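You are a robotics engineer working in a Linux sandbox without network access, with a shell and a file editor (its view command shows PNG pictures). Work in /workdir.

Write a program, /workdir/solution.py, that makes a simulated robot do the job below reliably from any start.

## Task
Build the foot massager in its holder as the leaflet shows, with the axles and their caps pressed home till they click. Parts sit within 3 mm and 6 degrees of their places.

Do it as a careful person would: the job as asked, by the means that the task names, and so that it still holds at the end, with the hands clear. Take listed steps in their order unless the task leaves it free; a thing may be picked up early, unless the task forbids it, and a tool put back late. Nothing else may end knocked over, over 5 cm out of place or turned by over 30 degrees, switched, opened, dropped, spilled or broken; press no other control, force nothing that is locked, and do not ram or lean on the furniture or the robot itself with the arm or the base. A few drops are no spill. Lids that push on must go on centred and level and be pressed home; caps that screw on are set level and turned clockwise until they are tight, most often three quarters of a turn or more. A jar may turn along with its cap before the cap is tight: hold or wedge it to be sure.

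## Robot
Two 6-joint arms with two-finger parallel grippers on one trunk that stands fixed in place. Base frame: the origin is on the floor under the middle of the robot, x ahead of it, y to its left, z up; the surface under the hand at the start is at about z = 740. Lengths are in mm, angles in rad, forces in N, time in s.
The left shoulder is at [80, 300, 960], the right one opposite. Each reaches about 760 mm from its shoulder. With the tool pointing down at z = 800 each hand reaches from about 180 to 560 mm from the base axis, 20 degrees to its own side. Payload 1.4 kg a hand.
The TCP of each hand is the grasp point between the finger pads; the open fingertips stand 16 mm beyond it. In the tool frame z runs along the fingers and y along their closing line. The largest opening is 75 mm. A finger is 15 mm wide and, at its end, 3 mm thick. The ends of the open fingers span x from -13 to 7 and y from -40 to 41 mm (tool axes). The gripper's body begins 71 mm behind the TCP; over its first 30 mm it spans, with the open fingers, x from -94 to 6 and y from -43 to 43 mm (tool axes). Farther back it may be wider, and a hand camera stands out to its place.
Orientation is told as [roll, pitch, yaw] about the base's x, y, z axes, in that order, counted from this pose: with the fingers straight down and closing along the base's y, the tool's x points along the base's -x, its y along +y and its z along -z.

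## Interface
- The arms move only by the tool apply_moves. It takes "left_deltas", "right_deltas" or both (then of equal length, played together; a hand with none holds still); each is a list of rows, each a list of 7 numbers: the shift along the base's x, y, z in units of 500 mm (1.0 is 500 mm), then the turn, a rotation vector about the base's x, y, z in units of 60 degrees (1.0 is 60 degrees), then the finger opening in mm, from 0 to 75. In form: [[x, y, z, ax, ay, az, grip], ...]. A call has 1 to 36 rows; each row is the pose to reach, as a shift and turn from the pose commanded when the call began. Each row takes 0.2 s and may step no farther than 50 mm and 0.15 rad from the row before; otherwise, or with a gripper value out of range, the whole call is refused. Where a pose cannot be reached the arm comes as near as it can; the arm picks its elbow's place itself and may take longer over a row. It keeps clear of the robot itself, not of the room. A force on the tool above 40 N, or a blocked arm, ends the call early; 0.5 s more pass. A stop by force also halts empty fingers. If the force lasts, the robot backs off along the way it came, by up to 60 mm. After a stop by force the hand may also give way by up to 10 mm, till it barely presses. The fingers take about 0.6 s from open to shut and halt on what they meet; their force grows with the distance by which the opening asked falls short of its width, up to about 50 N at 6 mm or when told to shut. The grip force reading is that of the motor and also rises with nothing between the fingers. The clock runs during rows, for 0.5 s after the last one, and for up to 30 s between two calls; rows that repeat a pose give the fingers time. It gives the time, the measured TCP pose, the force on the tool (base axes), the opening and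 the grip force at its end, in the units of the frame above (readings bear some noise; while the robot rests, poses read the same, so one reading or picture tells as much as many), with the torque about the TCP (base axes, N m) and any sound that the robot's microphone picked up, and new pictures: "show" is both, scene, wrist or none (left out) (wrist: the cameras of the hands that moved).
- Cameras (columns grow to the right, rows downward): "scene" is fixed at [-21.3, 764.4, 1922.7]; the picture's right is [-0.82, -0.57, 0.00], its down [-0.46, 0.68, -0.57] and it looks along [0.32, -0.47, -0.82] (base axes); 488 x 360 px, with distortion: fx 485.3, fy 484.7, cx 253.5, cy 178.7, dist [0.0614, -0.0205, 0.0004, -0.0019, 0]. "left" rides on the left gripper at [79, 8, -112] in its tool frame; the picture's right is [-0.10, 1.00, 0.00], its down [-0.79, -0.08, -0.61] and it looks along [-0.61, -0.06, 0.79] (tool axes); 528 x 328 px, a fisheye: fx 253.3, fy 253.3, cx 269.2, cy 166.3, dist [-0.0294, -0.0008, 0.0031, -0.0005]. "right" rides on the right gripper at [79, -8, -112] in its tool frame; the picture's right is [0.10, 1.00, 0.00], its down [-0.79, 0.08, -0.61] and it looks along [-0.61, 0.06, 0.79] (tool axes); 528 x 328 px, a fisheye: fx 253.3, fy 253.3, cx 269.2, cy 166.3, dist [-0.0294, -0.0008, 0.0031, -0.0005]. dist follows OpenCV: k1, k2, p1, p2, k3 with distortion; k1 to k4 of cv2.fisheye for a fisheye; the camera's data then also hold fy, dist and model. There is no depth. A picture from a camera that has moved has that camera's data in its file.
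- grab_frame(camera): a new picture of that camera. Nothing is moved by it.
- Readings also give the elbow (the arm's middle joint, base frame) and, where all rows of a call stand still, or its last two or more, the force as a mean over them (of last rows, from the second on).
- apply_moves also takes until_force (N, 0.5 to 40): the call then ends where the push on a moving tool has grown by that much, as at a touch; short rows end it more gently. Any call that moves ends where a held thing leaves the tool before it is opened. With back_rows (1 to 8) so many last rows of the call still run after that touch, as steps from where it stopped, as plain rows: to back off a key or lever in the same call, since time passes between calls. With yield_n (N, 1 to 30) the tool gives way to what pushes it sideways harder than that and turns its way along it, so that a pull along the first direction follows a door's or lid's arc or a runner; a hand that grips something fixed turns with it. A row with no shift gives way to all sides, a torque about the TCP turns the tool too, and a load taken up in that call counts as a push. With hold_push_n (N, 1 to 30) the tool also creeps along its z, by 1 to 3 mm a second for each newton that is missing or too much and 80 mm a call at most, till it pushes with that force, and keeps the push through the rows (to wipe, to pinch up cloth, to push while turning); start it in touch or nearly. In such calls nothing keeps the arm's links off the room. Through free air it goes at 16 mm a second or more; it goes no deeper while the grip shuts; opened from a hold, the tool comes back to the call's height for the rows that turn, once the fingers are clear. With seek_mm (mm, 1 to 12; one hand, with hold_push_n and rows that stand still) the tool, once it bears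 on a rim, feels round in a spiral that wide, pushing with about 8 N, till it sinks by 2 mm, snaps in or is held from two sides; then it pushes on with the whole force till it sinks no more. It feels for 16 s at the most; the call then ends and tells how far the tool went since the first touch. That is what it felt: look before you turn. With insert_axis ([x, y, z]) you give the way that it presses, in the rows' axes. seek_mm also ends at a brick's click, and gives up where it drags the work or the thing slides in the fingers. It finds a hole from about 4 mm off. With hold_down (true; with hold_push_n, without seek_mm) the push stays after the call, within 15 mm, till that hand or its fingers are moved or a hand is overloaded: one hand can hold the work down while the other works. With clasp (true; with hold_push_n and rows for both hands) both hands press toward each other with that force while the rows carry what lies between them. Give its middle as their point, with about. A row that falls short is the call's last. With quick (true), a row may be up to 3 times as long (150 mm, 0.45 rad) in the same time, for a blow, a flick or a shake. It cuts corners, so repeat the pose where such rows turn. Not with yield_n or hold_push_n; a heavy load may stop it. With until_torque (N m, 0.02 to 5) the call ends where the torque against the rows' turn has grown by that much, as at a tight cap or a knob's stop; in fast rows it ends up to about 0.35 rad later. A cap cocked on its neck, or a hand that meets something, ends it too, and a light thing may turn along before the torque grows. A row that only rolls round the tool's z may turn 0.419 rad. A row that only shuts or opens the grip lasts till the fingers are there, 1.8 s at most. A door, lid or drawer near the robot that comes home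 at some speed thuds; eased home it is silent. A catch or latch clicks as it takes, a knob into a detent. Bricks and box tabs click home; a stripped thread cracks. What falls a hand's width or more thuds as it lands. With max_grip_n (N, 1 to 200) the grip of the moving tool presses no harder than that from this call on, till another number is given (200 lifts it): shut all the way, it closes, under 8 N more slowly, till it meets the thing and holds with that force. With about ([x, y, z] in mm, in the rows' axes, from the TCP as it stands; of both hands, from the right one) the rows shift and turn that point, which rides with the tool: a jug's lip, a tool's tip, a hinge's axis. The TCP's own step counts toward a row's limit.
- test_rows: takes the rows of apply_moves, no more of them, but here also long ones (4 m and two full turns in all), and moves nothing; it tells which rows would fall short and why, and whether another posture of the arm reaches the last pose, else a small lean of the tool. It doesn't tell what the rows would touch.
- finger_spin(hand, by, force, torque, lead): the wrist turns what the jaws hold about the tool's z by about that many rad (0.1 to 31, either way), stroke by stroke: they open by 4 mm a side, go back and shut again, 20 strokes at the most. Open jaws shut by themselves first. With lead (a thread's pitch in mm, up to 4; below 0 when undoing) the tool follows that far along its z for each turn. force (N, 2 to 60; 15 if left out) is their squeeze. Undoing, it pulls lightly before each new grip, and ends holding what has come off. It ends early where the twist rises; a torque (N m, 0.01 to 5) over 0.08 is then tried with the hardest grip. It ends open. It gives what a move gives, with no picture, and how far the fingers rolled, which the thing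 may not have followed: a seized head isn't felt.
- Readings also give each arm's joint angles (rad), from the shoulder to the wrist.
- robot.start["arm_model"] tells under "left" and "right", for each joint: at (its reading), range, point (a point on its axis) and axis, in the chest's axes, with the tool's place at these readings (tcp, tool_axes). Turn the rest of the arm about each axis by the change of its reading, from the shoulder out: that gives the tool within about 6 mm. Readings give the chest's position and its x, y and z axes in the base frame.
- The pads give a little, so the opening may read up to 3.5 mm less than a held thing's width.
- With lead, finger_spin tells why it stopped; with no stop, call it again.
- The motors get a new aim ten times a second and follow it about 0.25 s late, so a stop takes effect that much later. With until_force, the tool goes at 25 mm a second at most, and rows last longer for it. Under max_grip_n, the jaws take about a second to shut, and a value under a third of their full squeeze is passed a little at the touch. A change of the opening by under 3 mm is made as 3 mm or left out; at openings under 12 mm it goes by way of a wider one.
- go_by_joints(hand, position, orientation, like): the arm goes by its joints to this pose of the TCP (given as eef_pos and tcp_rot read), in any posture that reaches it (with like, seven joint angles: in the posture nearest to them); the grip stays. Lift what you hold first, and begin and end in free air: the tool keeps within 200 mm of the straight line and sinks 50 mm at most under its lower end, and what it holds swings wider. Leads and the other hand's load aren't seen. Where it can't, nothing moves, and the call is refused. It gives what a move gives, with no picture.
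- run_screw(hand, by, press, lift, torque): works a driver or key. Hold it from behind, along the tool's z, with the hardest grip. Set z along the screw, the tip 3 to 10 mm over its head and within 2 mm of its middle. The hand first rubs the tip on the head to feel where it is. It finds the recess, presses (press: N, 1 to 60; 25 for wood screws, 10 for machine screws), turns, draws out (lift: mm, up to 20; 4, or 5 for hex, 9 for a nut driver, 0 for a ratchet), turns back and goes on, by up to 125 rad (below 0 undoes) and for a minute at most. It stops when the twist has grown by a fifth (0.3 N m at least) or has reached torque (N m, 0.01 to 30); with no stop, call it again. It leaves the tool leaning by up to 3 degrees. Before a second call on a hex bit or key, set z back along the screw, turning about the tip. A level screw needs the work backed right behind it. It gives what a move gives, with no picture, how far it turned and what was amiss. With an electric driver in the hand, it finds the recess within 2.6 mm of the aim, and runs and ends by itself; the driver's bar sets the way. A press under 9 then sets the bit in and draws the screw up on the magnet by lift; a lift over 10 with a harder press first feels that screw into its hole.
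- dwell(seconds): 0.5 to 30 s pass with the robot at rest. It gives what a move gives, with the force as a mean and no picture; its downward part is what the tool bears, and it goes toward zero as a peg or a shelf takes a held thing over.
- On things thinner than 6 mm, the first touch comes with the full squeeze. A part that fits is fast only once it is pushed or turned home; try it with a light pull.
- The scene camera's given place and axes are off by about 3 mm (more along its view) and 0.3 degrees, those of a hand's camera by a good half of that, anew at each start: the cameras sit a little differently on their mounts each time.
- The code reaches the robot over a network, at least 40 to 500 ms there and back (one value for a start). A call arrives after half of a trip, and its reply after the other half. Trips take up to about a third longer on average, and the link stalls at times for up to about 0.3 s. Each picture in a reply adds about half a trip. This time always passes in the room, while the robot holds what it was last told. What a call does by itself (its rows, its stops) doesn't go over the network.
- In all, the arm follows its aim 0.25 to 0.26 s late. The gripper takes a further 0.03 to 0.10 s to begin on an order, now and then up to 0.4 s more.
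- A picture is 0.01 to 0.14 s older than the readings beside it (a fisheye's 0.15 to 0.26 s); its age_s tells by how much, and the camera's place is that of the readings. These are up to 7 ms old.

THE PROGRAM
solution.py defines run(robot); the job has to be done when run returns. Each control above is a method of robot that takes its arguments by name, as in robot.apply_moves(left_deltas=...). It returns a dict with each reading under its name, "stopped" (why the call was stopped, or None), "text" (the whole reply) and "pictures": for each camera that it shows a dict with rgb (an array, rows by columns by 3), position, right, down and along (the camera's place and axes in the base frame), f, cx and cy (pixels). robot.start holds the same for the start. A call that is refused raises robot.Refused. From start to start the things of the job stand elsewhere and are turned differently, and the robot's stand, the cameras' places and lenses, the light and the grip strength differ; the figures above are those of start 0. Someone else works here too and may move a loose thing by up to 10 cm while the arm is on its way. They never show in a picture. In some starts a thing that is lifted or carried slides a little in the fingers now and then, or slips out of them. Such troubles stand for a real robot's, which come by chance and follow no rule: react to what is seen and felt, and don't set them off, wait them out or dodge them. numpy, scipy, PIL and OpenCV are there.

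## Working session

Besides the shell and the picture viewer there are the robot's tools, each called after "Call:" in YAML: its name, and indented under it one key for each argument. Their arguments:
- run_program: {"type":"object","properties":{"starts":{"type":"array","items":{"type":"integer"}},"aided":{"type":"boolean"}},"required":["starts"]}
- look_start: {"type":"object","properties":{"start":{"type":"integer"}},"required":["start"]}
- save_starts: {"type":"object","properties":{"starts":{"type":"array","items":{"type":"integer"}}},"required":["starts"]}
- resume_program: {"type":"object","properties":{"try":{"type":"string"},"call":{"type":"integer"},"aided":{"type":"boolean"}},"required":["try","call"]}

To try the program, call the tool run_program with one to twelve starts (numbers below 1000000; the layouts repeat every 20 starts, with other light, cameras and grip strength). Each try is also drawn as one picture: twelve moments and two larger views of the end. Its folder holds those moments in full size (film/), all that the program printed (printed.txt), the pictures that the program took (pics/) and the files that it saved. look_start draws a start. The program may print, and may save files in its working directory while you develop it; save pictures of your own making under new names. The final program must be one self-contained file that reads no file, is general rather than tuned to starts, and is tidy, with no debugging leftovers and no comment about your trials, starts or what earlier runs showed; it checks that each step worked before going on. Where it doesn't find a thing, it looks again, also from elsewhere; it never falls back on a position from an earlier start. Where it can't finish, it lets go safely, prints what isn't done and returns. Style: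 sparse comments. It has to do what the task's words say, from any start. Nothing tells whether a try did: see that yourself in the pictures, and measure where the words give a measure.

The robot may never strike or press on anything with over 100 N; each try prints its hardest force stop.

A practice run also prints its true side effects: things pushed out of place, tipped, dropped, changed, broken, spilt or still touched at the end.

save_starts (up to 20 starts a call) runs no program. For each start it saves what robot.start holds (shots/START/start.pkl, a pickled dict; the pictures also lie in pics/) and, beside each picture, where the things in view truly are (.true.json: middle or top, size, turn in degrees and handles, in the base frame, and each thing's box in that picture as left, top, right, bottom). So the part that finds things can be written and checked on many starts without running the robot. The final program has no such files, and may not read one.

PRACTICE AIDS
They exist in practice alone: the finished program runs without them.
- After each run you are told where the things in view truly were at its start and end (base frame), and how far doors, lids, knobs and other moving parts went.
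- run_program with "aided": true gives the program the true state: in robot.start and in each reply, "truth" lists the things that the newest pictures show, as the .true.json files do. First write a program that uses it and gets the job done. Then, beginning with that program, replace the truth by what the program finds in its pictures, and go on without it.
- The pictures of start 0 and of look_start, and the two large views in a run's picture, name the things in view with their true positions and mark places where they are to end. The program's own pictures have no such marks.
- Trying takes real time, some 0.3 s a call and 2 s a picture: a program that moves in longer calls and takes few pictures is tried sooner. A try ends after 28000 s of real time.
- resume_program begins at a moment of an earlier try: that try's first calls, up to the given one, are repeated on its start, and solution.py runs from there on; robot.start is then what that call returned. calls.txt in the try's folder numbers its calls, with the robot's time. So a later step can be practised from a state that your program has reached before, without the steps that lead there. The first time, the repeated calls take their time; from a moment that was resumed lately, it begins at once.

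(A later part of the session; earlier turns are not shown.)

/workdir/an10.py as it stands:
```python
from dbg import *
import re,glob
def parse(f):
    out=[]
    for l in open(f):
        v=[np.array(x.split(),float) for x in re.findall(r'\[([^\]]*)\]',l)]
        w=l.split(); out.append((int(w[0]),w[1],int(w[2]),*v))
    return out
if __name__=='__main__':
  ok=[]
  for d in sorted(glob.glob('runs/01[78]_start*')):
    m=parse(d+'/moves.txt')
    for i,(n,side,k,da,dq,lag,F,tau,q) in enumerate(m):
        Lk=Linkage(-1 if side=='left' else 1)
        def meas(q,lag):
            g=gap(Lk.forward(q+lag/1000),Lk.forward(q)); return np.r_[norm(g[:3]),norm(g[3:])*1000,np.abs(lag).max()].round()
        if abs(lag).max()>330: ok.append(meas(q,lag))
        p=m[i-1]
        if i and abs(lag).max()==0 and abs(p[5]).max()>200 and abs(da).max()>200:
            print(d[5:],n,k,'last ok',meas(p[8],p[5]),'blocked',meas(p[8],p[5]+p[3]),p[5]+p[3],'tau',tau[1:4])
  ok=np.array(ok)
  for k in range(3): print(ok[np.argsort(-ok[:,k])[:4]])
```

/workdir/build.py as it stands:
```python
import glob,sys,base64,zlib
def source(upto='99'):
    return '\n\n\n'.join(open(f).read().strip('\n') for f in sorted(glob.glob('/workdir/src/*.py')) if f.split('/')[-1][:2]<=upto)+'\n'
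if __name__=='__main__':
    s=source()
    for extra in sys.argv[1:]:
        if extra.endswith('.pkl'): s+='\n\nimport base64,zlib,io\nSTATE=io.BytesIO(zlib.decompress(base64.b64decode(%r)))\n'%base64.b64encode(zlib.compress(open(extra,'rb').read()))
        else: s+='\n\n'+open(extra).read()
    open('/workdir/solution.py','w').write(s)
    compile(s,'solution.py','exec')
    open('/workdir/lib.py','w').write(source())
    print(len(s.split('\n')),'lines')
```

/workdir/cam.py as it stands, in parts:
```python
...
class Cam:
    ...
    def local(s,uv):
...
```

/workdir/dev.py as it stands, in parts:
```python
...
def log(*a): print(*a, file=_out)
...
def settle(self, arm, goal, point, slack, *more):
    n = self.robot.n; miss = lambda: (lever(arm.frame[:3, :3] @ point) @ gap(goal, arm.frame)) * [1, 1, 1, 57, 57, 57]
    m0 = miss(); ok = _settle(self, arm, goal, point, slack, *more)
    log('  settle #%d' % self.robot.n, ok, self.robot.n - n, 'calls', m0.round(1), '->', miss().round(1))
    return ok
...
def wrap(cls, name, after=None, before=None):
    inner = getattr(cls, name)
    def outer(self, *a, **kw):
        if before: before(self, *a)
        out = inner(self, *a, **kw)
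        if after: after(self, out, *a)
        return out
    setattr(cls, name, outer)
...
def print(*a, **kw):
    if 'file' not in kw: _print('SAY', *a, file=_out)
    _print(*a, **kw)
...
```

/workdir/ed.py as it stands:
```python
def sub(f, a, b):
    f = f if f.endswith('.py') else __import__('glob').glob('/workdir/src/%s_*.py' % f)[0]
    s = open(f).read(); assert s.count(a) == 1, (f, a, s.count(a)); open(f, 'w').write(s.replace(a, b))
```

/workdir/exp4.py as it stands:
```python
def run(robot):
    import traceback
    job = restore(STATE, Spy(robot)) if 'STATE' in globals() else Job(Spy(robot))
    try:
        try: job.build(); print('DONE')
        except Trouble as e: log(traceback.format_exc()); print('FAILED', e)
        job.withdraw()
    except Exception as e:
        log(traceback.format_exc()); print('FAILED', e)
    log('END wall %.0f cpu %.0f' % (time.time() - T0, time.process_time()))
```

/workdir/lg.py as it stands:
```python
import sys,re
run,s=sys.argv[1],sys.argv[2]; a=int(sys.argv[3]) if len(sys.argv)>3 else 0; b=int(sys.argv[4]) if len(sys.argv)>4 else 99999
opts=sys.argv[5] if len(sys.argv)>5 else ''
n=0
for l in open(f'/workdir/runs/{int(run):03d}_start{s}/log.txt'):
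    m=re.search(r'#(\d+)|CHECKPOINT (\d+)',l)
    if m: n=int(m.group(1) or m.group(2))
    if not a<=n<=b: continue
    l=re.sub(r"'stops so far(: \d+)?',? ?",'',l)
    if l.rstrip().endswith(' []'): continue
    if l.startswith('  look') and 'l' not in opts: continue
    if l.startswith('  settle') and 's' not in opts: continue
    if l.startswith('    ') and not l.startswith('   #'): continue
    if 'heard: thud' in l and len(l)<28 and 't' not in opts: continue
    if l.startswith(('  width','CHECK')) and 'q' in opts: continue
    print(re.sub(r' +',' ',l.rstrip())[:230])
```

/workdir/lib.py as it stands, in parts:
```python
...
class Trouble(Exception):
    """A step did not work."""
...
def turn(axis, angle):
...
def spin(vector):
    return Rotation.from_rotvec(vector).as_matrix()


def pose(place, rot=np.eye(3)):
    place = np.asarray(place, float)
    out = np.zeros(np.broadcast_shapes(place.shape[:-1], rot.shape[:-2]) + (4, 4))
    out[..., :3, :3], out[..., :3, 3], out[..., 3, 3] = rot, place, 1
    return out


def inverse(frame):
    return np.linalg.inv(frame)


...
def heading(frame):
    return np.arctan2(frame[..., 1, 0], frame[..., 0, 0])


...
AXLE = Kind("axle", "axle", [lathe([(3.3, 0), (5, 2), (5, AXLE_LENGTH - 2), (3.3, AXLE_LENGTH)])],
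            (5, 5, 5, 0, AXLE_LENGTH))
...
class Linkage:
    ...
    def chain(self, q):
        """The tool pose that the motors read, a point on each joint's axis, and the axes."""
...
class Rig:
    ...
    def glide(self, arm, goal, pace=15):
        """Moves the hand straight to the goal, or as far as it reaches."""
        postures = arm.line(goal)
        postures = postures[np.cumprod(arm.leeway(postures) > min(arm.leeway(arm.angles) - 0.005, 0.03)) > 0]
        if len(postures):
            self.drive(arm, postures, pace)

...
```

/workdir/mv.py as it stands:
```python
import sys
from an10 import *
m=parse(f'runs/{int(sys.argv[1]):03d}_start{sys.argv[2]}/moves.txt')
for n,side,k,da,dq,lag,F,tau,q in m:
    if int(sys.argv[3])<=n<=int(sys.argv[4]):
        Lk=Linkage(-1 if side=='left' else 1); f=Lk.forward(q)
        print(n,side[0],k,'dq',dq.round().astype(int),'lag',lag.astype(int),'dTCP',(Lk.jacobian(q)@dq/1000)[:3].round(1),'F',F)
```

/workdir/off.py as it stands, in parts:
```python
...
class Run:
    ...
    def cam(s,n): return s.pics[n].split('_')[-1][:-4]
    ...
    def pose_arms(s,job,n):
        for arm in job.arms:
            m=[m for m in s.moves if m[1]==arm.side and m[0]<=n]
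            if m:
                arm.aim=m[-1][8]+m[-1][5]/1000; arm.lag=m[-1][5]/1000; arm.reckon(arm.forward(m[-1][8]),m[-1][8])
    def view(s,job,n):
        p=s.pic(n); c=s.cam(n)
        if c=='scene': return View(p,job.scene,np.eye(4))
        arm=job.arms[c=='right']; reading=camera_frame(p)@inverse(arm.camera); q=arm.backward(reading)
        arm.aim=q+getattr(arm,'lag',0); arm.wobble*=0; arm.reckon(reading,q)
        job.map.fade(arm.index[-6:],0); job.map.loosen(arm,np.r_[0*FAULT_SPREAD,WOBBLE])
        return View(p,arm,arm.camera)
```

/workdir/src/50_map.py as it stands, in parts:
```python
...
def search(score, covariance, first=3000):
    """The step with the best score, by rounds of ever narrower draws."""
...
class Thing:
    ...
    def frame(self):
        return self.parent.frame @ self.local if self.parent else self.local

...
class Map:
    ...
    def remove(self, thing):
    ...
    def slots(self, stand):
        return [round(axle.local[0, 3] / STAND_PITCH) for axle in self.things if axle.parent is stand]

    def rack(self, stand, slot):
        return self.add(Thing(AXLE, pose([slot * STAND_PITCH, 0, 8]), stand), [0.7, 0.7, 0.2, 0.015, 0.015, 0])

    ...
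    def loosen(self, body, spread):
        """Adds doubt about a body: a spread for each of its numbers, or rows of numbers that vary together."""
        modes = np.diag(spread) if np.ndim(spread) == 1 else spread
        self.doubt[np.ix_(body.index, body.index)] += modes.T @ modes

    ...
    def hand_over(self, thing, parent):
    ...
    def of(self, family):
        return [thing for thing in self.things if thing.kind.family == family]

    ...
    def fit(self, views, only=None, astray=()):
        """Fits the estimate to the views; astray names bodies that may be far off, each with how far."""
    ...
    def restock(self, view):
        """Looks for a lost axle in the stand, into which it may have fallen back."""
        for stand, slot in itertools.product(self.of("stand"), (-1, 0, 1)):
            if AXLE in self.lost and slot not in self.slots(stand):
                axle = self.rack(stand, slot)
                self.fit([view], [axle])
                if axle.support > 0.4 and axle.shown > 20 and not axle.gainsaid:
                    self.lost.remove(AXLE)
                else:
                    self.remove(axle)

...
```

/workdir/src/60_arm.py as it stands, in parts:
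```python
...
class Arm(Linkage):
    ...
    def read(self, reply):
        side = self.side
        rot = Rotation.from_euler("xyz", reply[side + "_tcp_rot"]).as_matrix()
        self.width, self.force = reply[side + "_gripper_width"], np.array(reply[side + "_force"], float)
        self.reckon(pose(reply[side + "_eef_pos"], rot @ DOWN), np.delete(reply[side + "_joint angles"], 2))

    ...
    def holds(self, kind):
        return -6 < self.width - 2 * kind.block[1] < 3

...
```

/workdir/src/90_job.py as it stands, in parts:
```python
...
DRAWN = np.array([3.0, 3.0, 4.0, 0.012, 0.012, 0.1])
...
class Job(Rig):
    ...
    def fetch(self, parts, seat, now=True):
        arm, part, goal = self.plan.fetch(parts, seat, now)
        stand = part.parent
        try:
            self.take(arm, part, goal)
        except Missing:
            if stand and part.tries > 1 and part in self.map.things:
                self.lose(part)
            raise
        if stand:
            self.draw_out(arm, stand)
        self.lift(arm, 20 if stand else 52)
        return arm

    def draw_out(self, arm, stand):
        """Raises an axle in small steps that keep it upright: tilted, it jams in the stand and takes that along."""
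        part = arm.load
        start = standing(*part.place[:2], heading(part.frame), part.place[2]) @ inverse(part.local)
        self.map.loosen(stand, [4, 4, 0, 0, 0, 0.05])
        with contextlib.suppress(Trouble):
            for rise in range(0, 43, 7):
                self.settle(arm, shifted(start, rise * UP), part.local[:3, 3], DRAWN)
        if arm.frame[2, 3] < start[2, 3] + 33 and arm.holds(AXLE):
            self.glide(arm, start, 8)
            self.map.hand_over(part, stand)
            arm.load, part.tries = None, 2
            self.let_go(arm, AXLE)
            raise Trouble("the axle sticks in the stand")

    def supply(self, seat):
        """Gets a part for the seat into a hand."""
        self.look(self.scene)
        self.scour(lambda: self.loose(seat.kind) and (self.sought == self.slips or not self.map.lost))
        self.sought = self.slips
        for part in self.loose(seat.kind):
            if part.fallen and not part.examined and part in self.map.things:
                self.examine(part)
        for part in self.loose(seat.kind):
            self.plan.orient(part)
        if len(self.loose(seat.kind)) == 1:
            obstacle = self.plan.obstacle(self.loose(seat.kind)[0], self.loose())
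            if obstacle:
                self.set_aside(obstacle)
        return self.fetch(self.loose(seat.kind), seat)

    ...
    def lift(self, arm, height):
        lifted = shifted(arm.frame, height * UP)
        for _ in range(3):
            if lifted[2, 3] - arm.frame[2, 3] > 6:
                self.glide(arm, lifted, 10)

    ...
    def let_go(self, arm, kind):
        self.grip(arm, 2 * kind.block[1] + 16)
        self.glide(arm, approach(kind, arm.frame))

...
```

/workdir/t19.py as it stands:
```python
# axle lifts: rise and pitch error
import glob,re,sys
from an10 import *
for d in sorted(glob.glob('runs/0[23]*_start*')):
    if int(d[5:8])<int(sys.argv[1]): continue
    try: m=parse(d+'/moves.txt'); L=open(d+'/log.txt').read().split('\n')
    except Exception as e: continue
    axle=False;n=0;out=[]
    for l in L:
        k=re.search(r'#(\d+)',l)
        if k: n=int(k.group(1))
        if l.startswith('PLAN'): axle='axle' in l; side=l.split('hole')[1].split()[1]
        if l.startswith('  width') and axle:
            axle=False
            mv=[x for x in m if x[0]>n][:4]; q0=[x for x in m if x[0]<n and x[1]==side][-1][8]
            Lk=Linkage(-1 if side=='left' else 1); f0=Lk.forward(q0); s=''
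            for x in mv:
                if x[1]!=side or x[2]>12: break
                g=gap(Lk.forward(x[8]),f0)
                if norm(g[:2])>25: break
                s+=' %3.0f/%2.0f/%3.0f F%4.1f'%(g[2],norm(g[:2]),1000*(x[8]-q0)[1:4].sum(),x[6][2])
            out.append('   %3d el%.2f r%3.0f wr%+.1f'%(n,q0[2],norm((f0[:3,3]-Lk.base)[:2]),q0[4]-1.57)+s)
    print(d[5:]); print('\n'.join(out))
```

```bash
cd /workdir && cat > exp13.py <<'EOF'
# practice only: stop after the axles
def _stop(job, out, step):
    if step[0].kind is AXLE: raise RuntimeError('AXLES DONE')
wrap(Job, 'inspect', _stop)
EOF
python3 build.py dev.py runs/031_start41/state0084.pkl exp13.py exp4.py
cat > t23.py <<'EOF'
from off import *
for run,st in [(31,s) for s in range(40,48)]+[(29,s) for s in (37,38,39,49,55,56)]:
    R=Run(run,st); out=[]
    for n in R.states[:7]:
        if R.pics.get(n+1) is None or R.cam(n+1)!='scene': continue
        job=R.job(n); M=job.map
        if not M.of('stand') or job.steps[1][2].done: continue
        R.pose_arms(job,n+1); stand=M.of('stand')[0]; had=M.slots(stand)
        v=R.view(job,n+1); M.fit([v])
        s=''
        for k in (-1,0,1):
            old=[t for t in M.things if t.parent is stand and round(t.local[0,3]/48)==k]
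            for a in old: M.remove(a)
            a=M.rack(stand,k); M.fit([v],[a]); s+=' %s%.1f/%d/%.1f'%('+' if old else '-',a.support,a.shown,a.clash)
            if not old: M.remove(a)
        out.append(s)
    print(st,' |'.join(out[:4]))
EOF
python3 t23.py
```

```text
2354 lines
40  +0.0/0/0.0 +0.0/0/0.0 +0.0/0/0.0 | -0.0/6/0.0 +0.0/5/0.0 +0.0/5/0.0 | -0.0/0/0.0 -0.0/0/0.0 +0.0/0/0.0 | -0.0/16/0.0 -0.0/17/0.9 -0.0/18/0.8
41  +0.0/0/0.0 +0.0/0/0.0 +0.0/0/0.0 | -0.0/6/0.0 +0.0/4/0.0 +0.0/5/0.0 | -0.0/9/0.7 -0.0/0/0.0 +0.5/7/0.0
42  +1.0/12/0.0 +0.9/11/0.0 +0.8/10/0.0 | +1.0/12/0.0 +0.8/11/0.0 -0.1/11/0.4 | +0.0/0/0.0 -0.0/0/0.0 -0.1/11/0.4 | -0.0/12/0.4 -0.1/11/0.4 -0.0/11/0.4
43  +0.5/6/0.0 +0.4/5/0.0 +0.9/13/0.0 | -0.0/4/0.1 +0.5/6/0.0 +1.0/12/0.0 | -0.0/0/0.0 -0.0/5/0.0 +0.9/15/0.0 | -0.0/5/0.1 -0.0/11/0.4 -0.0/19/0.6
44  +0.0/0/0.0 +0.0/0/0.0 +0.8/10/0.0 | -0.0/10/0.4 +0.8/10/0.0 +0.8/10/0.0 | -0.0/10/0.4 -0.0/10/0.4 +0.8/10/0.0 | -0.0/10/0.4 -0.0/10/0.4 -0.0/10/0.4
45  +1.0/20/0.0 +1.0/19/0.0 +1.0/20/0.0 | +1.0/20/0.0 +1.0/19/0.0 -0.0/20/0.5 | +1.0/19/0.0 -0.0/0/0.0 -0.0/0/0.0 | -0.0/20/0.5 -0.0/19/0.5 -0.0/19/0.5
46  +0.4/5/0.0 +0.8/10/0.0 +0.8/10/0.0 | -0.0/5/0.1 +0.8/10/0.0 +0.8/10/0.0 | -0.0/5/0.1 -0.0/10/0.3 +0.8/9/0.0 | -0.0/5/0.1 -0.0/10/0.3 -0.0/8/0.3
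47  +0.9/33/0.0 +0.7/31/0.0 +0.8/32/0.0 | -0.0/33/0.2 +0.7/31/0.0 +0.8/31/0.0 | -0.0/33/0.3 -0.1/32/0.2 +0.8/32/0.0 | -0.0/33/0.3 -0.1/32/0.2 -0.1/32/0.2
37  +0.9/30/0.0 +0.8/26/0.0 +0.9/19/0.0 | +0.0/0/0.0 +0.0/0/0.0 -0.0/0/0.0 | +0.6/26/0.0 -0.0/18/0.6 -0.0/10/0.4 | -0.0/26/0.7 -0.0/25/0.7 -0.0/20/0.6
38  +0.0/0/0.0 +0.0/0/0.0 +0.0/0/0.0 | -0.0/0/0.0 +0.0/0/0.0 +0.0/0/0.0 | -0.0/0/0.0 -0.0/0/0.0 +0.0/0/0.0 | -0.0/9/0.0 -0.0/14/0.5 -0.0/18/0.3
39  +1.0/28/0.0 +1.0/28/0.0 +0.9/31/0.0 | +1.0/28/0.0 +1.0/28/0.0 -0.1/31/0.0 | +1.0/28/0.0 -0.0/28/0.3 -0.2/31/0.0 | -0.0/28/0.6 -0.0/28/0.3 -0.1/31/0.0
49  +0.3/4/0.0 +1.0/27/0.0 +1.0/28/0.0 | +1.0/20/0.0 +0.8/10/0.0 -0.0/11/0.4 | -0.0/0/0.0 +0.0/0/0.0 -0.0/9/0.3
55  +0.8/10/0.0 +0.8/10/0.0 +1.0/12/0.0 | -0.0/9/0.4 +0.8/9/0.0 +1.0/12/0.0 | -0.0/0/0.0 -0.0/0/0.0 +0.9/11/0.0 | -0.0/10/0.4 -0.0/10/0.2 -0.0/0/0.0
56  +0.9/38/0.0 +0.8/34/0.0 +0.9/34/0.0 | -0.1/38/0.4 +0.8/34/0.0 +0.8/34/0.0 | -0.1/31/0.4 -0.0/34/0.3 +0.9/34/0.0 | -0.0/0/0.0 -0.0/8/0.3 -0.0/34/0.3
```

Call:
resume_program:
  try: "031_start41"
  call: 84

```text
start 41: the program ran to its end; ended at 522 s after 173 calls; force stops 0; side effects: none; picture: runs/033_start41/film.png
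truly, at the start (base frame, mm): ribbed roller middle [584.0, 97.0, 761.0], turned 13.0 degrees; knobbed roller middle [259.0, 201.0, 761.0], turned 36.0 degrees; ribbed roller middle [580.0, 187.0, 761.0], turned 168.0 degrees; knobbed roller middle [245.0, -144.0, 761.0], turned 73.0 degrees; ribbed roller middle [469.0, 243.0, 761.0], turned 173.0 degrees; knobbed roller middle [388.0, 305.0, 761.0], turned -28.0 degrees; middle rail middle [279.0, 64.0, 747.0], turned -134.0 degrees; knobbed roller middle [430.0, -114.0, 761.0], turned 96.0 degrees; ribbed roller middle [604.0, 252.0, 761.0], turned 9.0 degrees; knobbed roller middle [550.0, -56.0, 761.0], turned -81.0 degrees; ribbed roller middle [310.0, -175.0, 761.0], turned 87.0 degrees; knobbed roller middle [550.0, 435.0, 761.0], turned -11.0 degrees; ribbed roller middle [381.0, 375.0, 761.0], turned -72.0 degrees; end board middle [261.0, 432.0, 749.0], turned -67.0 degrees; wooden axle middle [533.0, -152.0, 860.0], turned -58.0 degrees; wooden axle middle [559.0, -192.0, 860.0], turned -58.0 degrees
truly, at the end (base frame, mm): ribbed roller middle [584.0, 97.0, 761.0], turned 13.0 degrees; knobbed roller middle [259.0, 201.0, 761.0], turned 36.0 degrees; ribbed roller middle [580.0, 187.0, 761.0], turned 168.0 degrees; knobbed roller middle [245.0, -144.0, 761.0], turned 73.0 degrees; ribbed roller middle [469.0, 243.0, 761.0], turned 173.0 degrees; knobbed roller middle [388.0, 305.0, 761.0], turned -28.0 degrees; middle rail middle [279.0, 64.0, 747.0], turned -134.0 degrees; knobbed roller middle [430.0, -114.0, 761.0], turned 96.0 degrees; ribbed roller middle [604.0, 252.0, 761.0], turned 9.0 degrees; knobbed roller middle [550.0, -56.0, 761.0], turned -81.0 degrees; ribbed roller middle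 [310.0, -175.0, 761.0], turned 87.0 degrees; knobbed roller middle [550.0, 435.0, 761.0], turned -11.0 degrees; ribbed roller middle [381.0, 375.0, 761.0], turned -72.0 degrees; end board middle [261.0, 432.0, 749.0], turned -67.0 degrees; wooden axle middle [429.0, 146.0, 862.0], turned -79.0 degrees; wooden axle middle [429.0, 100.0, 862.0], turned 70.0 degrees
FAILED AXLES DONE
```

```bash
cd /workdir && python3 - <<'EOF'
from ed import sub
sub('50','axle.support > 0.4 and axle.shown > 20 and not axle.gainsaid','axle.support > 0.45 and not axle.gainsaid')
EOF
python3 lg.py 33 41 0 999 s | grep -v registered | cut -c1-150; python3 mv.py 33 41 93 130
```

```text
CHECKPOINT 84 clock 189.9 wall 1 cpu 0
PLAN #85 the axle at -14 mm over hole 2 left [ 539. -221. 748.] [ 0.47 -0.79 -0.39]
 settle #92 1 1 calls [ 1.7 -2.2 4.2 -0.6 -0.9 -0.1] -> [-0.1 0.1 0.1 0.1 -0. 0. ]
 width 8.5 in hand [79.32 -0.27 39.02] [-0.91 0.01 -0.4 ] 0.24
 settle #96 2 2 calls [-0. -0. -0.1 2. -1.4 0. ] -> [-0.9 -0.9 -0.2 0.3 -0. -0.5]
 settle #100 4 4 calls [-0.9 -0.9 6.8 0.3 -0. -0.5] -> [-0.2 -1.5 1.7 -0.5 0.1 -0.2]
 settle #111 11 11 calls [-0.2 -1.5 8.7 -0.5 0.1 -0.2] -> [ 1. -2.1 4.2 -0.6 -0.3 0.3]
 settle #125 13 14 calls [ 1. -2.1 11.2 -0.6 -0.3 0.3] -> [ 1.5 -3.1 10.3 -0.6 -0.7 -0.3]
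 settle #139 13 14 calls [ 1.5 -3.1 17.3 -0.6 -0.7 -0.3] -> [ 1.9 -3.4 11.5 -0.6 -0.6 -0.5]
 settle #153 13 14 calls [ 1.9 -3.4 18.5 -0.6 -0.6 -0.5] -> [ 2. 0.1 2. -0.5 -0.4 0.5]
 settle #167 13 14 calls [ 2. 0.1 9. -0.5 -0.4 0.5] -> [ 0.1 -1.3 6.3 -0.5 -0.4 -0.2]
 settle #181 2 2 calls [ 2.1 -0.1 -0.6 -0.7 -0.3 -0. ] -> [ 0.2 0.8 -1. -0.1 0.3 -0.5]
 dipped #185 [ 1.9 -0.3 -5. ] [ 1.9 -0.3] F [-2.5 2.8 5.8]
 pressed #190 False [42] [ 0.6 0.3 -8.8] [0.6 0.3] 0.2 F [ 1. -2.8 0.9]
 #192 ['heard: snap']
 pressed #193 True [42] [ 0.1 0.5 -12.7] [0.1 0.5] 0.3 F [ 1.4 -2.9 0.4]
CHECKPOINT 195 clock 400.6 wall 237 cpu 6
PLAN #196 the axle at -14 mm over hole 1 right [ 568. -252. 748.] [ 0.78 0.37 -0.5 ]
 settle #202 1 1 calls [ 3.2 0.8 5. 0.3 -0.7 0. ] -> [ 1.3 -1.2 1.5 -0.1 0.1 -0.4]
 width 9.0 in hand [63.95 -0.62 41.62] [-0.87 0. -0.49] 0.29
 settle #204 0 0 calls [ 0. 0. -0. 0.3 -0.6 -0. ] -> [ 0. 0. -0. 0.3 -0.6 -0. ]
 settle #207 3 3 calls [ 0. 0. 7. 0.3 -0.6 -0. ] -> [ 2. -0.8 3.1 0.1 -0.3 -0.3]
 settle #210 3 3 calls [ 2. -0.8 10.1 0.1 -0.3 -0.3] -> [ 1.9 1.7 2.7 -0.1 -0.3 0.5]
 settle #213 3 3 calls [ 1.9 1.7 9.7 -0.1 -0.3 0.5] -> [ 1.9 0. 2.4 -0. -0.3 1.1]
 settle #215 2 2 calls [ 1.9 0. 9.4 -0. -0.3 1.1] -> [ 2.4 -0.3 2.2 0. -0.2 1.1]
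 settle #218 3 3 calls [ 2.4 -0.3 9.2 0. -0.2 1.1] -> [-0.1 -0.6 1.1 0.1 -0.1 0.2]
 settle #219 1 1 calls [-0.1 -0.6 8.1 0.1 -0.1 0.2] -> [ 1.7 0.9 1.2 0.2 -0.3 0.7]
 settle #234 4 4 calls [0.1 0.4 4.8 0.3 0.6 0. ] -> [-0.2 0.9 0.7 0.4 0.4 0.5]
 settle #237 1 1 calls [-0.2 0.9 0.9 0.4 0.4 0. ] -> [ 0.7 -0.2 0.6 0.2 0.3 -0.1]
 dipped #242 [ 0.7 2.2 -5.8] [0.7 2.2] F [-4.7 -2.2 4.8]
 pressed #247 False [38] [-0.5 0.6 -9.5] [-0.5 0.6] 0.4 F [-5. -0.9 -1.4]
 #250 ['heard: snap']
 pressed #251 True [38] [ -0.2 0.3 -13.4] [-0.2 0.3] 0.3 F [0.4 0.5 0.3]
 seated [-0.5 -0.7 -0.3]0.9 [ 0.3 1.1 -0.6]1.0 [ 0.9 -0.2 -0.6]0.9
Traceback (most recent call last):
 File "solution.py", line 2348, in run
 File "solution.py", line 2157, in build
 File "solution.py", line 2090, in attempt
 File "solution.py", line 2291, in outer
 File "solution.py", line 2340, in _stop
RuntimeError: AXLES DONE

SAY FAILED AXLES DONE
END wall 359 cpu 13
93 l 1 dq [ 0  0  0 -2  0  0] lag [ 2  0  2  1  2 -2] dTCP [-0.  -0.3  0.2] F [ 3.  -3.2  0.7]
95 l 5 dq [  7  -1  -1   3  16 -14] lag [ 2  1 -7 12  4 -4] dTCP [-0.9 -1.3  0.3] F [-2.   2.8 -0.7]
96 l 5 dq [  6   0  -9  20  19 -14] lag [1 0 0 0 0 0] dTCP [-0.6 -0.5  0.2] F [ 0.  -0.2 -0.1]
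97 l 5 dq [ 4 -3 -1 10 12  0] lag [  1 -12   1   7  -2   0] dTCP [-1.  -0.2  0.2] F [ 1.1  0.3 -1.4]
98 l 5 dq [-2 -4  1  5 -2  0] lag [ 2 -8 -1  2 -2  0] dTCP [0.7 1.1 1.6] F [ 0.8 -0.9 -0.9]
99 l 5 dq [ -1   0 -11  18  -8  -9] lag [ 1  0 -7 -3 -7  4] dTCP [-0.2 -0.2  1.5] F [ 0.1 -0.8 -0.6]
100 l 5 dq [ 1  0 -5  1 -2 -2] lag [ -1   0  -3  -1 -10   2] dTCP [ 0.  -1.1  1.8] F [-0.7  2.  -0.2]
101 l 5 dq [ 1 -3  0  7  0  4] lag [ -1 -12   0   2   0   4] dTCP [-1.  -0.2  1.1] F [ 4.1 -3.4 -1.6]
102 l 5 dq [-2  0  0  0  2 -2] lag [  2 -11   0   0   3   7] dTCP [ 1.1  1.1 -0.4] F [ 3.  -3.5 -1.6]
103 l 5 dq [ 2  0  2 -2 -2  0] lag [ -2 -11  -1   2  -9   0] dTCP [-1.4 -1.1  0. ] F [ 3.7 -3.4 -0.4]
104 l 5 dq [0 0 1 0 4 3] lag [  0 -12  -1   0   4   5] dTCP [ 0.4  0.4 -0.2] F [-3.7  4.2 -0.5]
105 l 5 dq [ 0  0 -1  0  0  2] lag [  0 -12   1   0   0   1] dTCP [ 0.1 -0.2  0.4] F [ 3.  -3.1 -2.1]
106 l 5 dq [-2 -3  6 -4  0  0] lag [ 2 -8 -6  3  0  0] dTCP [0.7 1.2 0.1] F [ 2.9 -3.4 -1.7]
107 l 5 dq [-2  0  2 -2 -2 -2] lag [  2 -11  -2   2  -6   2] dTCP [ 0.6  0.6 -0. ] F [ 3.  -3.6 -0.1]
108 l 5 dq [  0   0 -16  23  -9  -7] lag [ 0  0 -4 -7 -6  4] dTCP [-0.9 -1.1  2.5] F [ 0.6 -1.2 -0.1]
109 l 5 dq [0 0 0 0 0 2] lag [  0   0 -11   0  -3   3] dTCP [-0.  -0.1  0.2] F [-1.6  1.4 -0.4]
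110 l 5 dq [-1  0  0  0 -2 -2] lag [  1   0 -11   0  -4   1] dTCP [0.2 0.1 0.3] F [ 2.6 -2.9 -1.4]
111 l 5 dq [ 0  0 -2  0 -3  0] lag [ 0  0 -9  0 -5  0] dTCP [-0.1 -0.4  0.5] F [-2.4  2.8  0. ]
112 l 5 dq [-1 -2  0  5  0  0] lag [  1 -15   0   0  -4   0] dTCP [0.  0.6 0.7] F [-1.4  1.3 -1. ]
113 l 5 dq [ 1  0 -2  0  0  0] lag [ -1 -16   2   0  -6   0] dTCP [-0.3 -0.7  0.4] F [ 3.  -2.7 -0.5]
114 l 5 dq [1 0 2 0 2 2] lag [ -1 -15  -2   0  -2   1] dTCP [-0.5 -0.1 -0.4] F [ 3.2 -3.1 -0.6]
115 l 5 dq [ 2  1 -2  0  3  4] lag [ -2 -16   1   0   2   1] dTCP [-0.8 -1.   0.1] F [ 3.9 -4.2 -1. ]
116 l 5 dq [-4 -1  2  0 -2 -2] lag [  0 -14  -2   0   2   1] dTCP [1.5 1.7 0.1] F [ 3.  -3.  -1.3]
117 l 5 dq [0 0 0 0 0 0] lag [  0 -15   0   0  -2   0] dTCP [-0.  -0.1  0.1] F [ 2.7 -3.9 -1.2]
118 l 5 dq [0 0 0 0 0 0] lag [ -1 -15   0   0  -2   0] dTCP [-0.3 -0.3 -0.1] F [ 3.3 -4.6 -1.7]
119 l 5 dq [0 0 0 0 0 0] lag [  0 -15   0   0   0   0] dTCP [0.1 0.1 0. ] F [ 2.7 -4.  -0.3]
120 l 5 dq [ 0  0  2 -1  0  0] lag [  0 -15  -2   1   0   0] dTCP [-0.2 -0.  -0.1] F [ 3.7 -3.5 -0.2]
121 l 5 dq [1 0 0 0 0 0] lag [ -1 -16   0   0   0   0] dTCP [-0.6 -0.7  0.2] F [ 2.5 -2.9 -1. ]
122 l 5 dq [2 0 0 1 6 3] lag [ -2 -15   0  -1   2   1] dTCP [-0.2 -0.2  0.1] F [ 1.2 -0.7 -0.6]
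123 l 5 dq [-2 -1  1  0  3  2] lag [  2 -15  -1   1   7   2] dTCP [1.3 1.1 0.3] F [ 0.6 -0.3 -1. ]
124 l 5 dq [ 0  0  0  1 -2  0] lag [  0 -15   0  -1  -4  -3] dTCP [-0.3 -0.2  0.2] F [ 2.  -2.6 -1.5]
125 l 5 dq [-1  0  2 -1  0  0] lag [  1 -15  -2   1   0   0] dTCP [ 0.4  0.6 -0.3] F [ 5.1 -5.5 -1.2]
126 l 5 dq [ 1 -4  0  3 -1  0] lag [ -1 -16   0   5  -4  -3] dTCP [-0.6 -0.5  2. ] F [ 1.  -2.4 -1.1]
127 l 5 dq [ 0 -1  0  2  1  0] lag [  0 -19   0   4   1   0] dTCP [-0.   0.2  0.3] F [-2.4  1.8 -1.6]
128 l 5 dq [ 0  0 -2  0  0  0] lag [  0 -20   2   4   0   0] dTCP [ 0.1 -0.2  0.4] F [ 3.5 -3.8 -1. ]
129 l 5 dq [-1 -1  1  0  0  0] lag [  1 -19  -1   6   0   0] dTCP [ 0.6  0.8 -0.1] F [ 2.5 -2.7 -0.7]
130 l 5 dq [ 1 -6  2  2  0  0] lag [  1 -15  -2   3   3   0] dTCP [-0.8 -0.6  2.6] F [ 3.2 -2.2 -1.4]
```

```bash
cd /workdir && python3 lg.py 33 41 85 240 l | grep -E "load|left moved" | cut -c1-150 | head -20; cat > t24.py <<'EOF'
# in-hand axle direction right after the grip and at the last look before the dip
import glob,re,numpy as np
for d in sorted(glob.glob('runs/0[23]*_start*')):
    if int(d[5:8])<26: continue
    L=open(d+'/log.txt').read().split('\n'); axle=False; seq=[]; out=''
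    for l in L:
        if l.startswith('PLAN'): axle='axle' in l; seq=[]
        m=re.search(r'load \[(.*?)\] \[(.*?)\] (\S+)',l)
        if m and axle: seq.append((np.array(m.group(2).split(),float),float(m.group(3))))
        if l.startswith('  dipped') and axle and seq:
            a,b=seq[0][0],seq[-1][0]; out+='  pitch %+.1f side %+.1f->%+.1f (%.1f)'%(np.degrees(np.arctan2(b[2],-b[0])-np.arctan2(a[2],-a[0])),a[1],b[1],seq[0][1]); axle=False
    print(d[5:],out)
EOF
python3 t24.py
```

```text
 look #88 left moved [ 1.9 -0.5 1. ] 0.31deg sup 080999 0.2s
 look #90 left moved [-0.2 -0.6 1.2] 0.06deg sup 70999 0.2s
 look #94 left moved [-0. 0.1 -0.3] 0.04deg sup 00929 load [79.3 -0.3 39. ] [-52.2 0.6 -23. ] 0.24 0.2s
 look #175 left moved [-0.4 -2.2 0.7] 0.89deg sup 47689899993990 load [77.6 -0.3 37.3] [-52.3 0.5 -22.6] 0.98 0.6s
 look #179 left moved [0.6 0.2 0.5] 0.11deg sup 6967796999930990 load [77.6 -0.3 37. ] [-52.3 0.5 -22.6] 1.00 0.6s
 look #204 right moved [ 0.5 -0.7 0.8] 0.13deg sup 08020805430009002 load [64. -0.6 41.6] [-49.8 0. -27.7] 0.29 0.3s
 look #226 right moved [-1. 1.9 2.7] 0.48deg sup 99962209709964999 load [64.1 -0.5 40.9] [-49.7 -0.1 -28. ] 0.91 0.7s
 look #226 left moved [ 0.6 0.4 -1.1] 0.15deg sup 9996220797996409999 0.7s
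 look #230 right moved [-0.6 1.2 0.2] 0.19deg sup 99962109899892999 load [64.2 -0.5 40.7] [-49.7 -0.1 -28. ] 1.00 0.8s
 look #230 left moved [ 0. 0. -0.] 0.01deg sup 9996210898989209999 0.8s
 look #236 right moved [-0.1 0.1 -0.3] 0.06deg sup 99961009999972999 load [64.2 -0.5 40.6] [-49.7 -0.1 -28. ] 1.00 0.8s
 look #236 left moved [0. 0.1 0. ] 0.02deg sup 9996100799997209999 0.8s
026_start24   pitch -0.3 side +0.4->+0.3 (0.4)
026_start28   pitch +0.6 side -0.3->-0.1 (0.5)  pitch -1.1 side -0.3->-1.7 (0.5)  pitch -1.2 side -0.1->+0.1 (0.3)
026_start30   pitch +1.6 side -0.0->+0.1 (0.3)  pitch +0.0 side -0.0->-0.1 (0.3)  pitch -1.3 side -0.0->-0.4 (0.3)
026_start31   pitch -0.1 side -0.5->-0.2 (0.3)  pitch +1.8 side -0.8->-0.2 (0.2)  pitch +6.5 side -0.1->-0.4 (0.2)
026_start32   pitch +0.9 side +0.9->+1.1 (0.2)  pitch -0.4 side +0.5->+0.3 (0.2)  pitch -0.4 side +0.6->+0.4 (0.3)
026_start33   pitch +0.1 side -0.5->+0.0 (0.3)  pitch -0.2 side +0.5->-0.4 (0.2)  pitch -1.0 side +0.2->-0.3 (0.3)
027_start30 
028_start34   pitch +1.0 side -0.6->-0.2 (0.4)  pitch -0.4 side -0.2->+0.0 (0.3)  pitch -1.7 side +0.8->-0.1 (0.4)
028_start35   pitch +0.4 side -0.8->-0.6 (0.3)  pitch -0.7 side -0.5->-0.1 (0.3)  pitch -0.8 side -0.1->-0.0 (0.4)
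028_start36   pitch -0.6 side -0.0->+0.1 (0.3)  pitch -0.6 side -0.7->-0.2 (0.2)  pitch -1.8 side +0.9->+0.1 (0.3)
029_start37   pitch +1.2 side +0.1->+0.2 (0.3)  pitch +0.3 side -0.3->+0.0 (0.3)  pitch -0.2 side -0.2->-0.1 (0.2)
029_start38   pitch -0.4 side -0.3->-0.1 (0.4)  pitch -2.6 side -0.0->-0.0 (0.2)  pitch -1.5 side -0.4->-0.3 (0.4)
029_start39   pitch +0.2 side +0.6->-0.1 (0.3)  pitch -0.8 side +0.2->-0.1 (0.4)  pitch -0.4 side +0.5->-0.1 (0.2)
029_start49   pitch +2.3 side +0.3->+0.0 (0.3)  pitch -0.1 side -0.2->-0.0 (0.2)  pitch -2.2 side +0.4->+0.1 (0.2)
029_start55   pitch +0.0 side -0.5->-0.2 (0.4)  pitch -0.2 side -0.4->-0.0 (0.3)
029_start56   pitch -0.7 side +0.1->-0.1 (0.3)  pitch -0.7 side -0.3->-0.1 (0.3)  pitch -0.2 side +0.5->+0.3 (0.2)
030_start56 
031_start40   pitch -0.3 side -0.0->-0.2 (0.3)  pitch +0.1 side -0.4->-0.3 (0.2)  pitch -0.8 side -0.0->-0.3 (0.3)
031_start41   pitch +0.6 side +0.3->+0.3 (0.2)  pitch +1.0 side +0.5->+0.2 (0.2)  pitch +0.0 side +0.5->+0.2 (0.5)
031_start42   pitch +0.1 side -0.2->-0.2 (0.3)  pitch -0.3 side -0.1->-0.0 (0.3)  pitch -1.3 side +0.3->+0.0 (0.4)
031_start43   pitch +1.3 side -0.1->-0.2 (0.3)  pitch +1.1 side +0.0->+0.2 (0.2)  pitch -0.9 side -0.3->-0.3 (0.3)
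031_start44   pitch -0.2 side +0.2->+0.2 (0.3)  pitch -0.9 side +0.5->+0.1 (0.3)  pitch -1.0 side +0.3->-0.1 (0.4)
031_start45   pitch -0.1 side -0.6->-0.2 (0.3)  pitch +1.0 side +0.2->-0.0 (0.2)  pitch -0.8 side +0.3->+0.1 (0.3)
031_start46   pitch -0.4 side -0.0->-0.1 (0.4)  pitch -0.7 side -0.1->-0.1 (0.3)  pitch -0.3 side -0.2->-0.1 (0.5)
031_start47   pitch -1.7 side -0.3->-0.1 (0.5)  pitch -4.9 side +0.2->+0.3 (0.5)  pitch -1.2 side +0.7->+0.4 (0.2)
032_start41 
033_start41   pitch +0.4 side +0.6->+0.5 (0.2)  pitch -0.3 side +0.0->-0.1 (0.3)
```

```bash
cd /workdir && python3 - <<'EOF'
from ed import sub
s=open('src/90_job.py').read()
a=s.index('        if stand:\n            self.draw_out'); b=s.index('    def supply(self, seat):')
s=s[:a]+'''        if stand:
            self.draw_out(arm, stand)
        else:
            self.lift(arm, 52)
        return arm

    def draw_out(self, arm, stand):
        """A tilted axle jams and takes the stand along. The hand nods as it rises, so it sets out leaning back."""
        part, pitch = arm.load, arm.chain(arm.q)[2][1]
        start = pose(part.place, spin(-0.02 * pitch) @ turn(2, heading(part.frame))) @ inverse(part.local)
        self.map.loosen(stand, [4, 4, 0, 0, 0, 0.05])
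        with contextlib.suppress(Trouble):
            self.settle(arm, start, part.local[:3, 3], DRAWN)
            self.lift(arm, 52)
        if arm.holds(AXLE) and arm.frame[2, 3] < start[2, 3] + 32:
            with contextlib.suppress(Trouble):
                self.glide(arm, start, 8)
            self.map.hand_over(part, stand)
            arm.load, part.tries = None, 1
            self.let_go(arm, AXLE)
            raise Trouble("the axle sticks in the stand")

'''+s[b:]
open('src/90_job.py','w').write(s)
EOF
awk 'length>120 {print FILENAME": "FNR": "$0}' src/*.py; python3 build.py dev.py runs/031_start41/state0084.pkl exp13.py exp4.py
```

```text
2356 lines
```

Call:
resume_program:
  try: "031_start41"
  call: 84

```text
start 41: the program ran to its end; ended at 374 s after 90 calls; force stops 0; side effects: none; picture: runs/034_start41/film.png
truly, at the start (base frame, mm): ribbed roller middle [584.0, 97.0, 761.0], turned 13.0 degrees; knobbed roller middle [259.0, 201.0, 761.0], turned 36.0 degrees; ribbed roller middle [580.0, 187.0, 761.0], turned 168.0 degrees; knobbed roller middle [245.0, -144.0, 761.0], turned 73.0 degrees; ribbed roller middle [469.0, 243.0, 761.0], turned 173.0 degrees; knobbed roller middle [388.0, 305.0, 761.0], turned -28.0 degrees; middle rail middle [279.0, 64.0, 747.0], turned -134.0 degrees; knobbed roller middle [430.0, -114.0, 761.0], turned 96.0 degrees; ribbed roller middle [604.0, 252.0, 761.0], turned 9.0 degrees; knobbed roller middle [550.0, -56.0, 761.0], turned -81.0 degrees; ribbed roller middle [310.0, -175.0, 761.0], turned 87.0 degrees; knobbed roller middle [550.0, 435.0, 761.0], turned -11.0 degrees; ribbed roller middle [381.0, 375.0, 761.0], turned -72.0 degrees; end board middle [261.0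, 432.0, 749.0], turned -67.0 degrees; wooden axle middle [533.0, -152.0, 860.0], turned -58.0 degrees; wooden axle middle [559.0, -192.0, 860.0], turned -58.0 degrees
truly, at the end (base frame, mm): ribbed roller middle [584.0, 97.0, 761.0], turned 13.0 degrees; knobbed roller middle [259.0, 201.0, 761.0], turned 36.0 degrees; ribbed roller middle [580.0, 187.0, 761.0], turned 168.0 degrees; knobbed roller middle [245.0, -144.0, 761.0], turned 73.0 degrees; ribbed roller middle [469.0, 243.0, 761.0], turned 173.0 degrees; knobbed roller middle [388.0, 305.0, 761.0], turned -28.0 degrees; middle rail middle [279.0, 64.0, 747.0], turned -134.0 degrees; knobbed roller middle [430.0, -114.0, 761.0], turned 96.0 degrees; ribbed roller middle [604.0, 252.0, 761.0], turned 9.0 degrees; knobbed roller middle [550.0, -56.0, 761.0], turned -81.0 degrees; ribbed roller middle [310.0, -175.0, 761.0], turned 87.0 degrees; knobbed roller middle [550.0, 435.0, 761.0], turned -11.0 degrees; ribbed roller middle [381.0, 375.0, 761.0], turned -72.0 degrees; end board middle [261.0, 432.0, 749.0], turned -67.0 degrees; wooden axle middle [430.0, 146.0, 862.0], turned -79.0 degrees; wooden axle middle [429.0, 100.0, 862.0], turned 70.0 degrees
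FAILED AXLES DONE
```

```bash
cd /workdir && python3 lg.py 34 41 0 999 s | grep -v registered | cut -c1-150 | head -24; python3 mv.py 34 41 93 102; python3 t19.py 34; python3 build.py dev.py runs/031_start41/state0130.pkl exp13.py exp4.py
```

```text
CHECKPOINT 84 clock 189.9 wall 1 cpu 0
PLAN #85 the axle at -14 mm over hole 2 left [ 539. -221. 748.] [ 0.47 -0.79 -0.39]
 settle #92 1 1 calls [ 0.8 -2.8 3.1 -0.5 -0.7 0.1] -> [-1.5 -1.5 0.4 -0. 0.1 -0.3]
 width 8.5 in hand [78.82 -0.29 39.57] [-0.91 0.01 -0.41] 0.24
 settle #96 2 2 calls [-0. -0. -0.1 1.2 -2.1 0. ] -> [-0.8 -0.1 0.2 0.3 -0.6 1.1]
 settle #113 6 6 calls [ 2.1 -0.1 -1.2 -0.6 -0.2 -0. ] -> [ 0.4 0.4 -0.1 -0. 0.4 -0.6]
 settle #116 1 1 calls [ 0.6 0.9 -0.3 -0.1 0.5 -0. ] -> [ 0.4 0.1 -0.4 -0.1 0.4 -0.1]
 dipped #120 [ 1. 0.3 -5.6] [1. 0.3] F [-2.1 4.4 5.9]
 pressed #125 False [42] [ 0.8 0.3 -9.1] [0.8 0.3] 0.6 F [-0.1 -2.3 -0.5]
 #127 ['heard: snap']
 pressed #128 True [42] [ -0.2 0.4 -14. ] [-0.2 0.4] 0.6 F [ 0. -2. -0.4]
CHECKPOINT 130 clock 280.5 wall 105 cpu 6
PLAN #131 the axle at -14 mm over hole 1 right [ 571. -251. 748.] [ 0.78 0.37 -0.5 ]
 settle #137 1 1 calls [ 3.9 0.5 4.9 0.4 -1. -0.1] -> [ 1. -0.5 1.3 -0.1 -0. -0.2]
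 width 9.0 in hand [63.19 -0.69 41.67] [-0.87 0. -0.49] 0.27
 settle #141 2 2 calls [ 0. 0. -0. 0.3 -1.4 0. ] -> [-0.1 -0.5 0.2 0.3 -0.3 -0. ]
 settle #154 1 1 calls [-1. 0.8 -1.4 0.1 0.6 0. ] -> [ 0.1 0.3 -0.7 -0.4 0.1 -0. ]
 dipped #159 [ 0.7 2.5 -6.4] [0.7 2.5] F [-8.2 -3. 4.2]
 pressed #164 False [38] [ -0.1 1.4 -10.2] [-0.1 1.4] 0.2 F [-4.2 -1.8 -1. ]
 #167 ['heard: snap']
 pressed #168 True [38] [ 0.1 1.4 -14.8] [0.1 1.4] 0.3 F [-2.1 0. -0.8]
 seated [-0.6 -0.4 -0.2]0.9 [0. 2.4 0.1]0.9 [ 1. -1. -0.]0.9
Traceback (most recent call last):
 File "solution.py", line 2350, in run
93 l 1 dq [ 1  0  0 -1  0  0] lag [3 0 2 0 3 0] dTCP [-0.5 -0.5  0. ] F [ 1.6 -0.6  0.9]
95 l 5 dq [  2  -1   1   0  -1 -18] lag [ 1  1 -1  0  1 -2] dTCP [-0.7 -0.5 -0. ] F [-0.2 -0.1  0.5]
96 l 5 dq [  2   0   0   0   0 -16] lag [ 1  0  0  0  0 -4] dTCP [-0.3 -0.4 -0. ] F [0.3 0.3 0.5]
97 l 8 dq [ -7 -83 -33 141  -1  -1] lag [ -5 -37 -31  22   0   1] dTCP [-1.   7.8 43. ] F [-0.5 -0.4 -3.7]
98 l 3 dq [  6   0 -10  -7   0   0] lag [ 10 -37 -21 -36   1   2] dTCP [-1.1 -4.7  6.1] F [ 0.3 -0.4 -2.7]
99 l 19 dq [  73 -540  676 1054 1387 1673] lag [  6 -22   7  16  31  35] dTCP [-82.1 271.9 234.1] F [ 2.8 -5.2  0.5]
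100 r 22 dq [  703   812  -229 -1003  -495  -686] lag [  6  28   3 -31   7   4] dTCP [  35.6  481.4 -214.9] F [-0.6 -1.5  1.4]
101 r 1 dq [-2 -2  0 -2 -2 -1] lag [2 2 0 2 2 1] dTCP [ 0.7 -0.5  1.1] F [-1.1  0.5 -0.3]
034_start41
    94 el0.99 r708 wr-0.2  -0/ 6/  0 F 0.5  -0/ 5/  0 F 0.5  39/ 5/ 30 F-3.7  46/ 6/ 10 F-2.7
   139 el2.05 r511 wr-0.4   2/ 1/-20 F 0.3   2/ 1/-30 F 0.2  41/ 6/ 10 F-2.6  45/ 3/-10 F-1.8
2356 lines
```

Call:
resume_program:
  try: "031_start41"
  call: 130

```text
start 41: the program ran to its end; ended at 422 s after 66 calls; force stops 0; side effects: none; picture: runs/035_start41/film.png
truly, at the start (base frame, mm): ribbed roller middle [584.0, 97.0, 761.0], turned 13.0 degrees; knobbed roller middle [259.0, 201.0, 761.0], turned 36.0 degrees; ribbed roller middle [580.0, 187.0, 761.0], turned 168.0 degrees; knobbed roller middle [245.0, -144.0, 761.0], turned 73.0 degrees; ribbed roller middle [469.0, 243.0, 761.0], turned 173.0 degrees; knobbed roller middle [388.0, 305.0, 761.0], turned -28.0 degrees; middle rail middle [279.0, 64.0, 747.0], turned -134.0 degrees; knobbed roller middle [430.0, -114.0, 761.0], turned 96.0 degrees; ribbed roller middle [604.0, 252.0, 761.0], turned 9.0 degrees; knobbed roller middle [550.0, -56.0, 761.0], turned -81.0 degrees; ribbed roller middle [310.0, -175.0, 761.0], turned 87.0 degrees; knobbed roller middle [550.0, 435.0, 761.0], turned -11.0 degrees; ribbed roller middle [381.0, 375.0, 761.0], turned -72.0 degrees; end board middle [261.0, 432.0, 749.0], turned -67.0 degrees; wooden axle middle [533.0, -152.0, 860.0], turned -58.0 degrees; wooden axle middle [559.0, -192.0, 860.0], turned -58.0 degrees
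truly, at the end (base frame, mm): ribbed roller middle [584.0, 97.0, 761.0], turned 13.0 degrees; knobbed roller middle [259.0, 201.0, 761.0], turned 36.0 degrees; ribbed roller middle [580.0, 187.0, 761.0], turned 168.0 degrees; knobbed roller middle [245.0, -144.0, 761.0], turned 73.0 degrees; ribbed roller middle [469.0, 243.0, 761.0], turned 173.0 degrees; knobbed roller middle [388.0, 305.0, 761.0], turned -28.0 degrees; middle rail middle [279.0, 64.0, 747.0], turned -134.0 degrees; knobbed roller middle [425.0, -109.0, 761.0], turned 95.0 degrees; ribbed roller middle [604.0, 252.0, 761.0], turned 9.0 degrees; knobbed roller middle [550.0, -56.0, 761.0], turned -81.0 degrees; ribbed roller middle [310.0, -175.0, 761.0], turned 87.0 degrees; knobbed roller middle [550.0, 435.0, 761.0], turned -11.0 degrees; ribbed roller middle [381.0, 375.0, 761.0], turned -72.0 degrees; end board middle [261.0, 432.0, 749.0], turned -67.0 degrees; wooden axle middle [430.0, 146.0, 862.0], turned -79.0 degrees; wooden axle middle [428.0, 100.0, 862.0], turned 62.0 degrees
FAILED AXLES DONE
```

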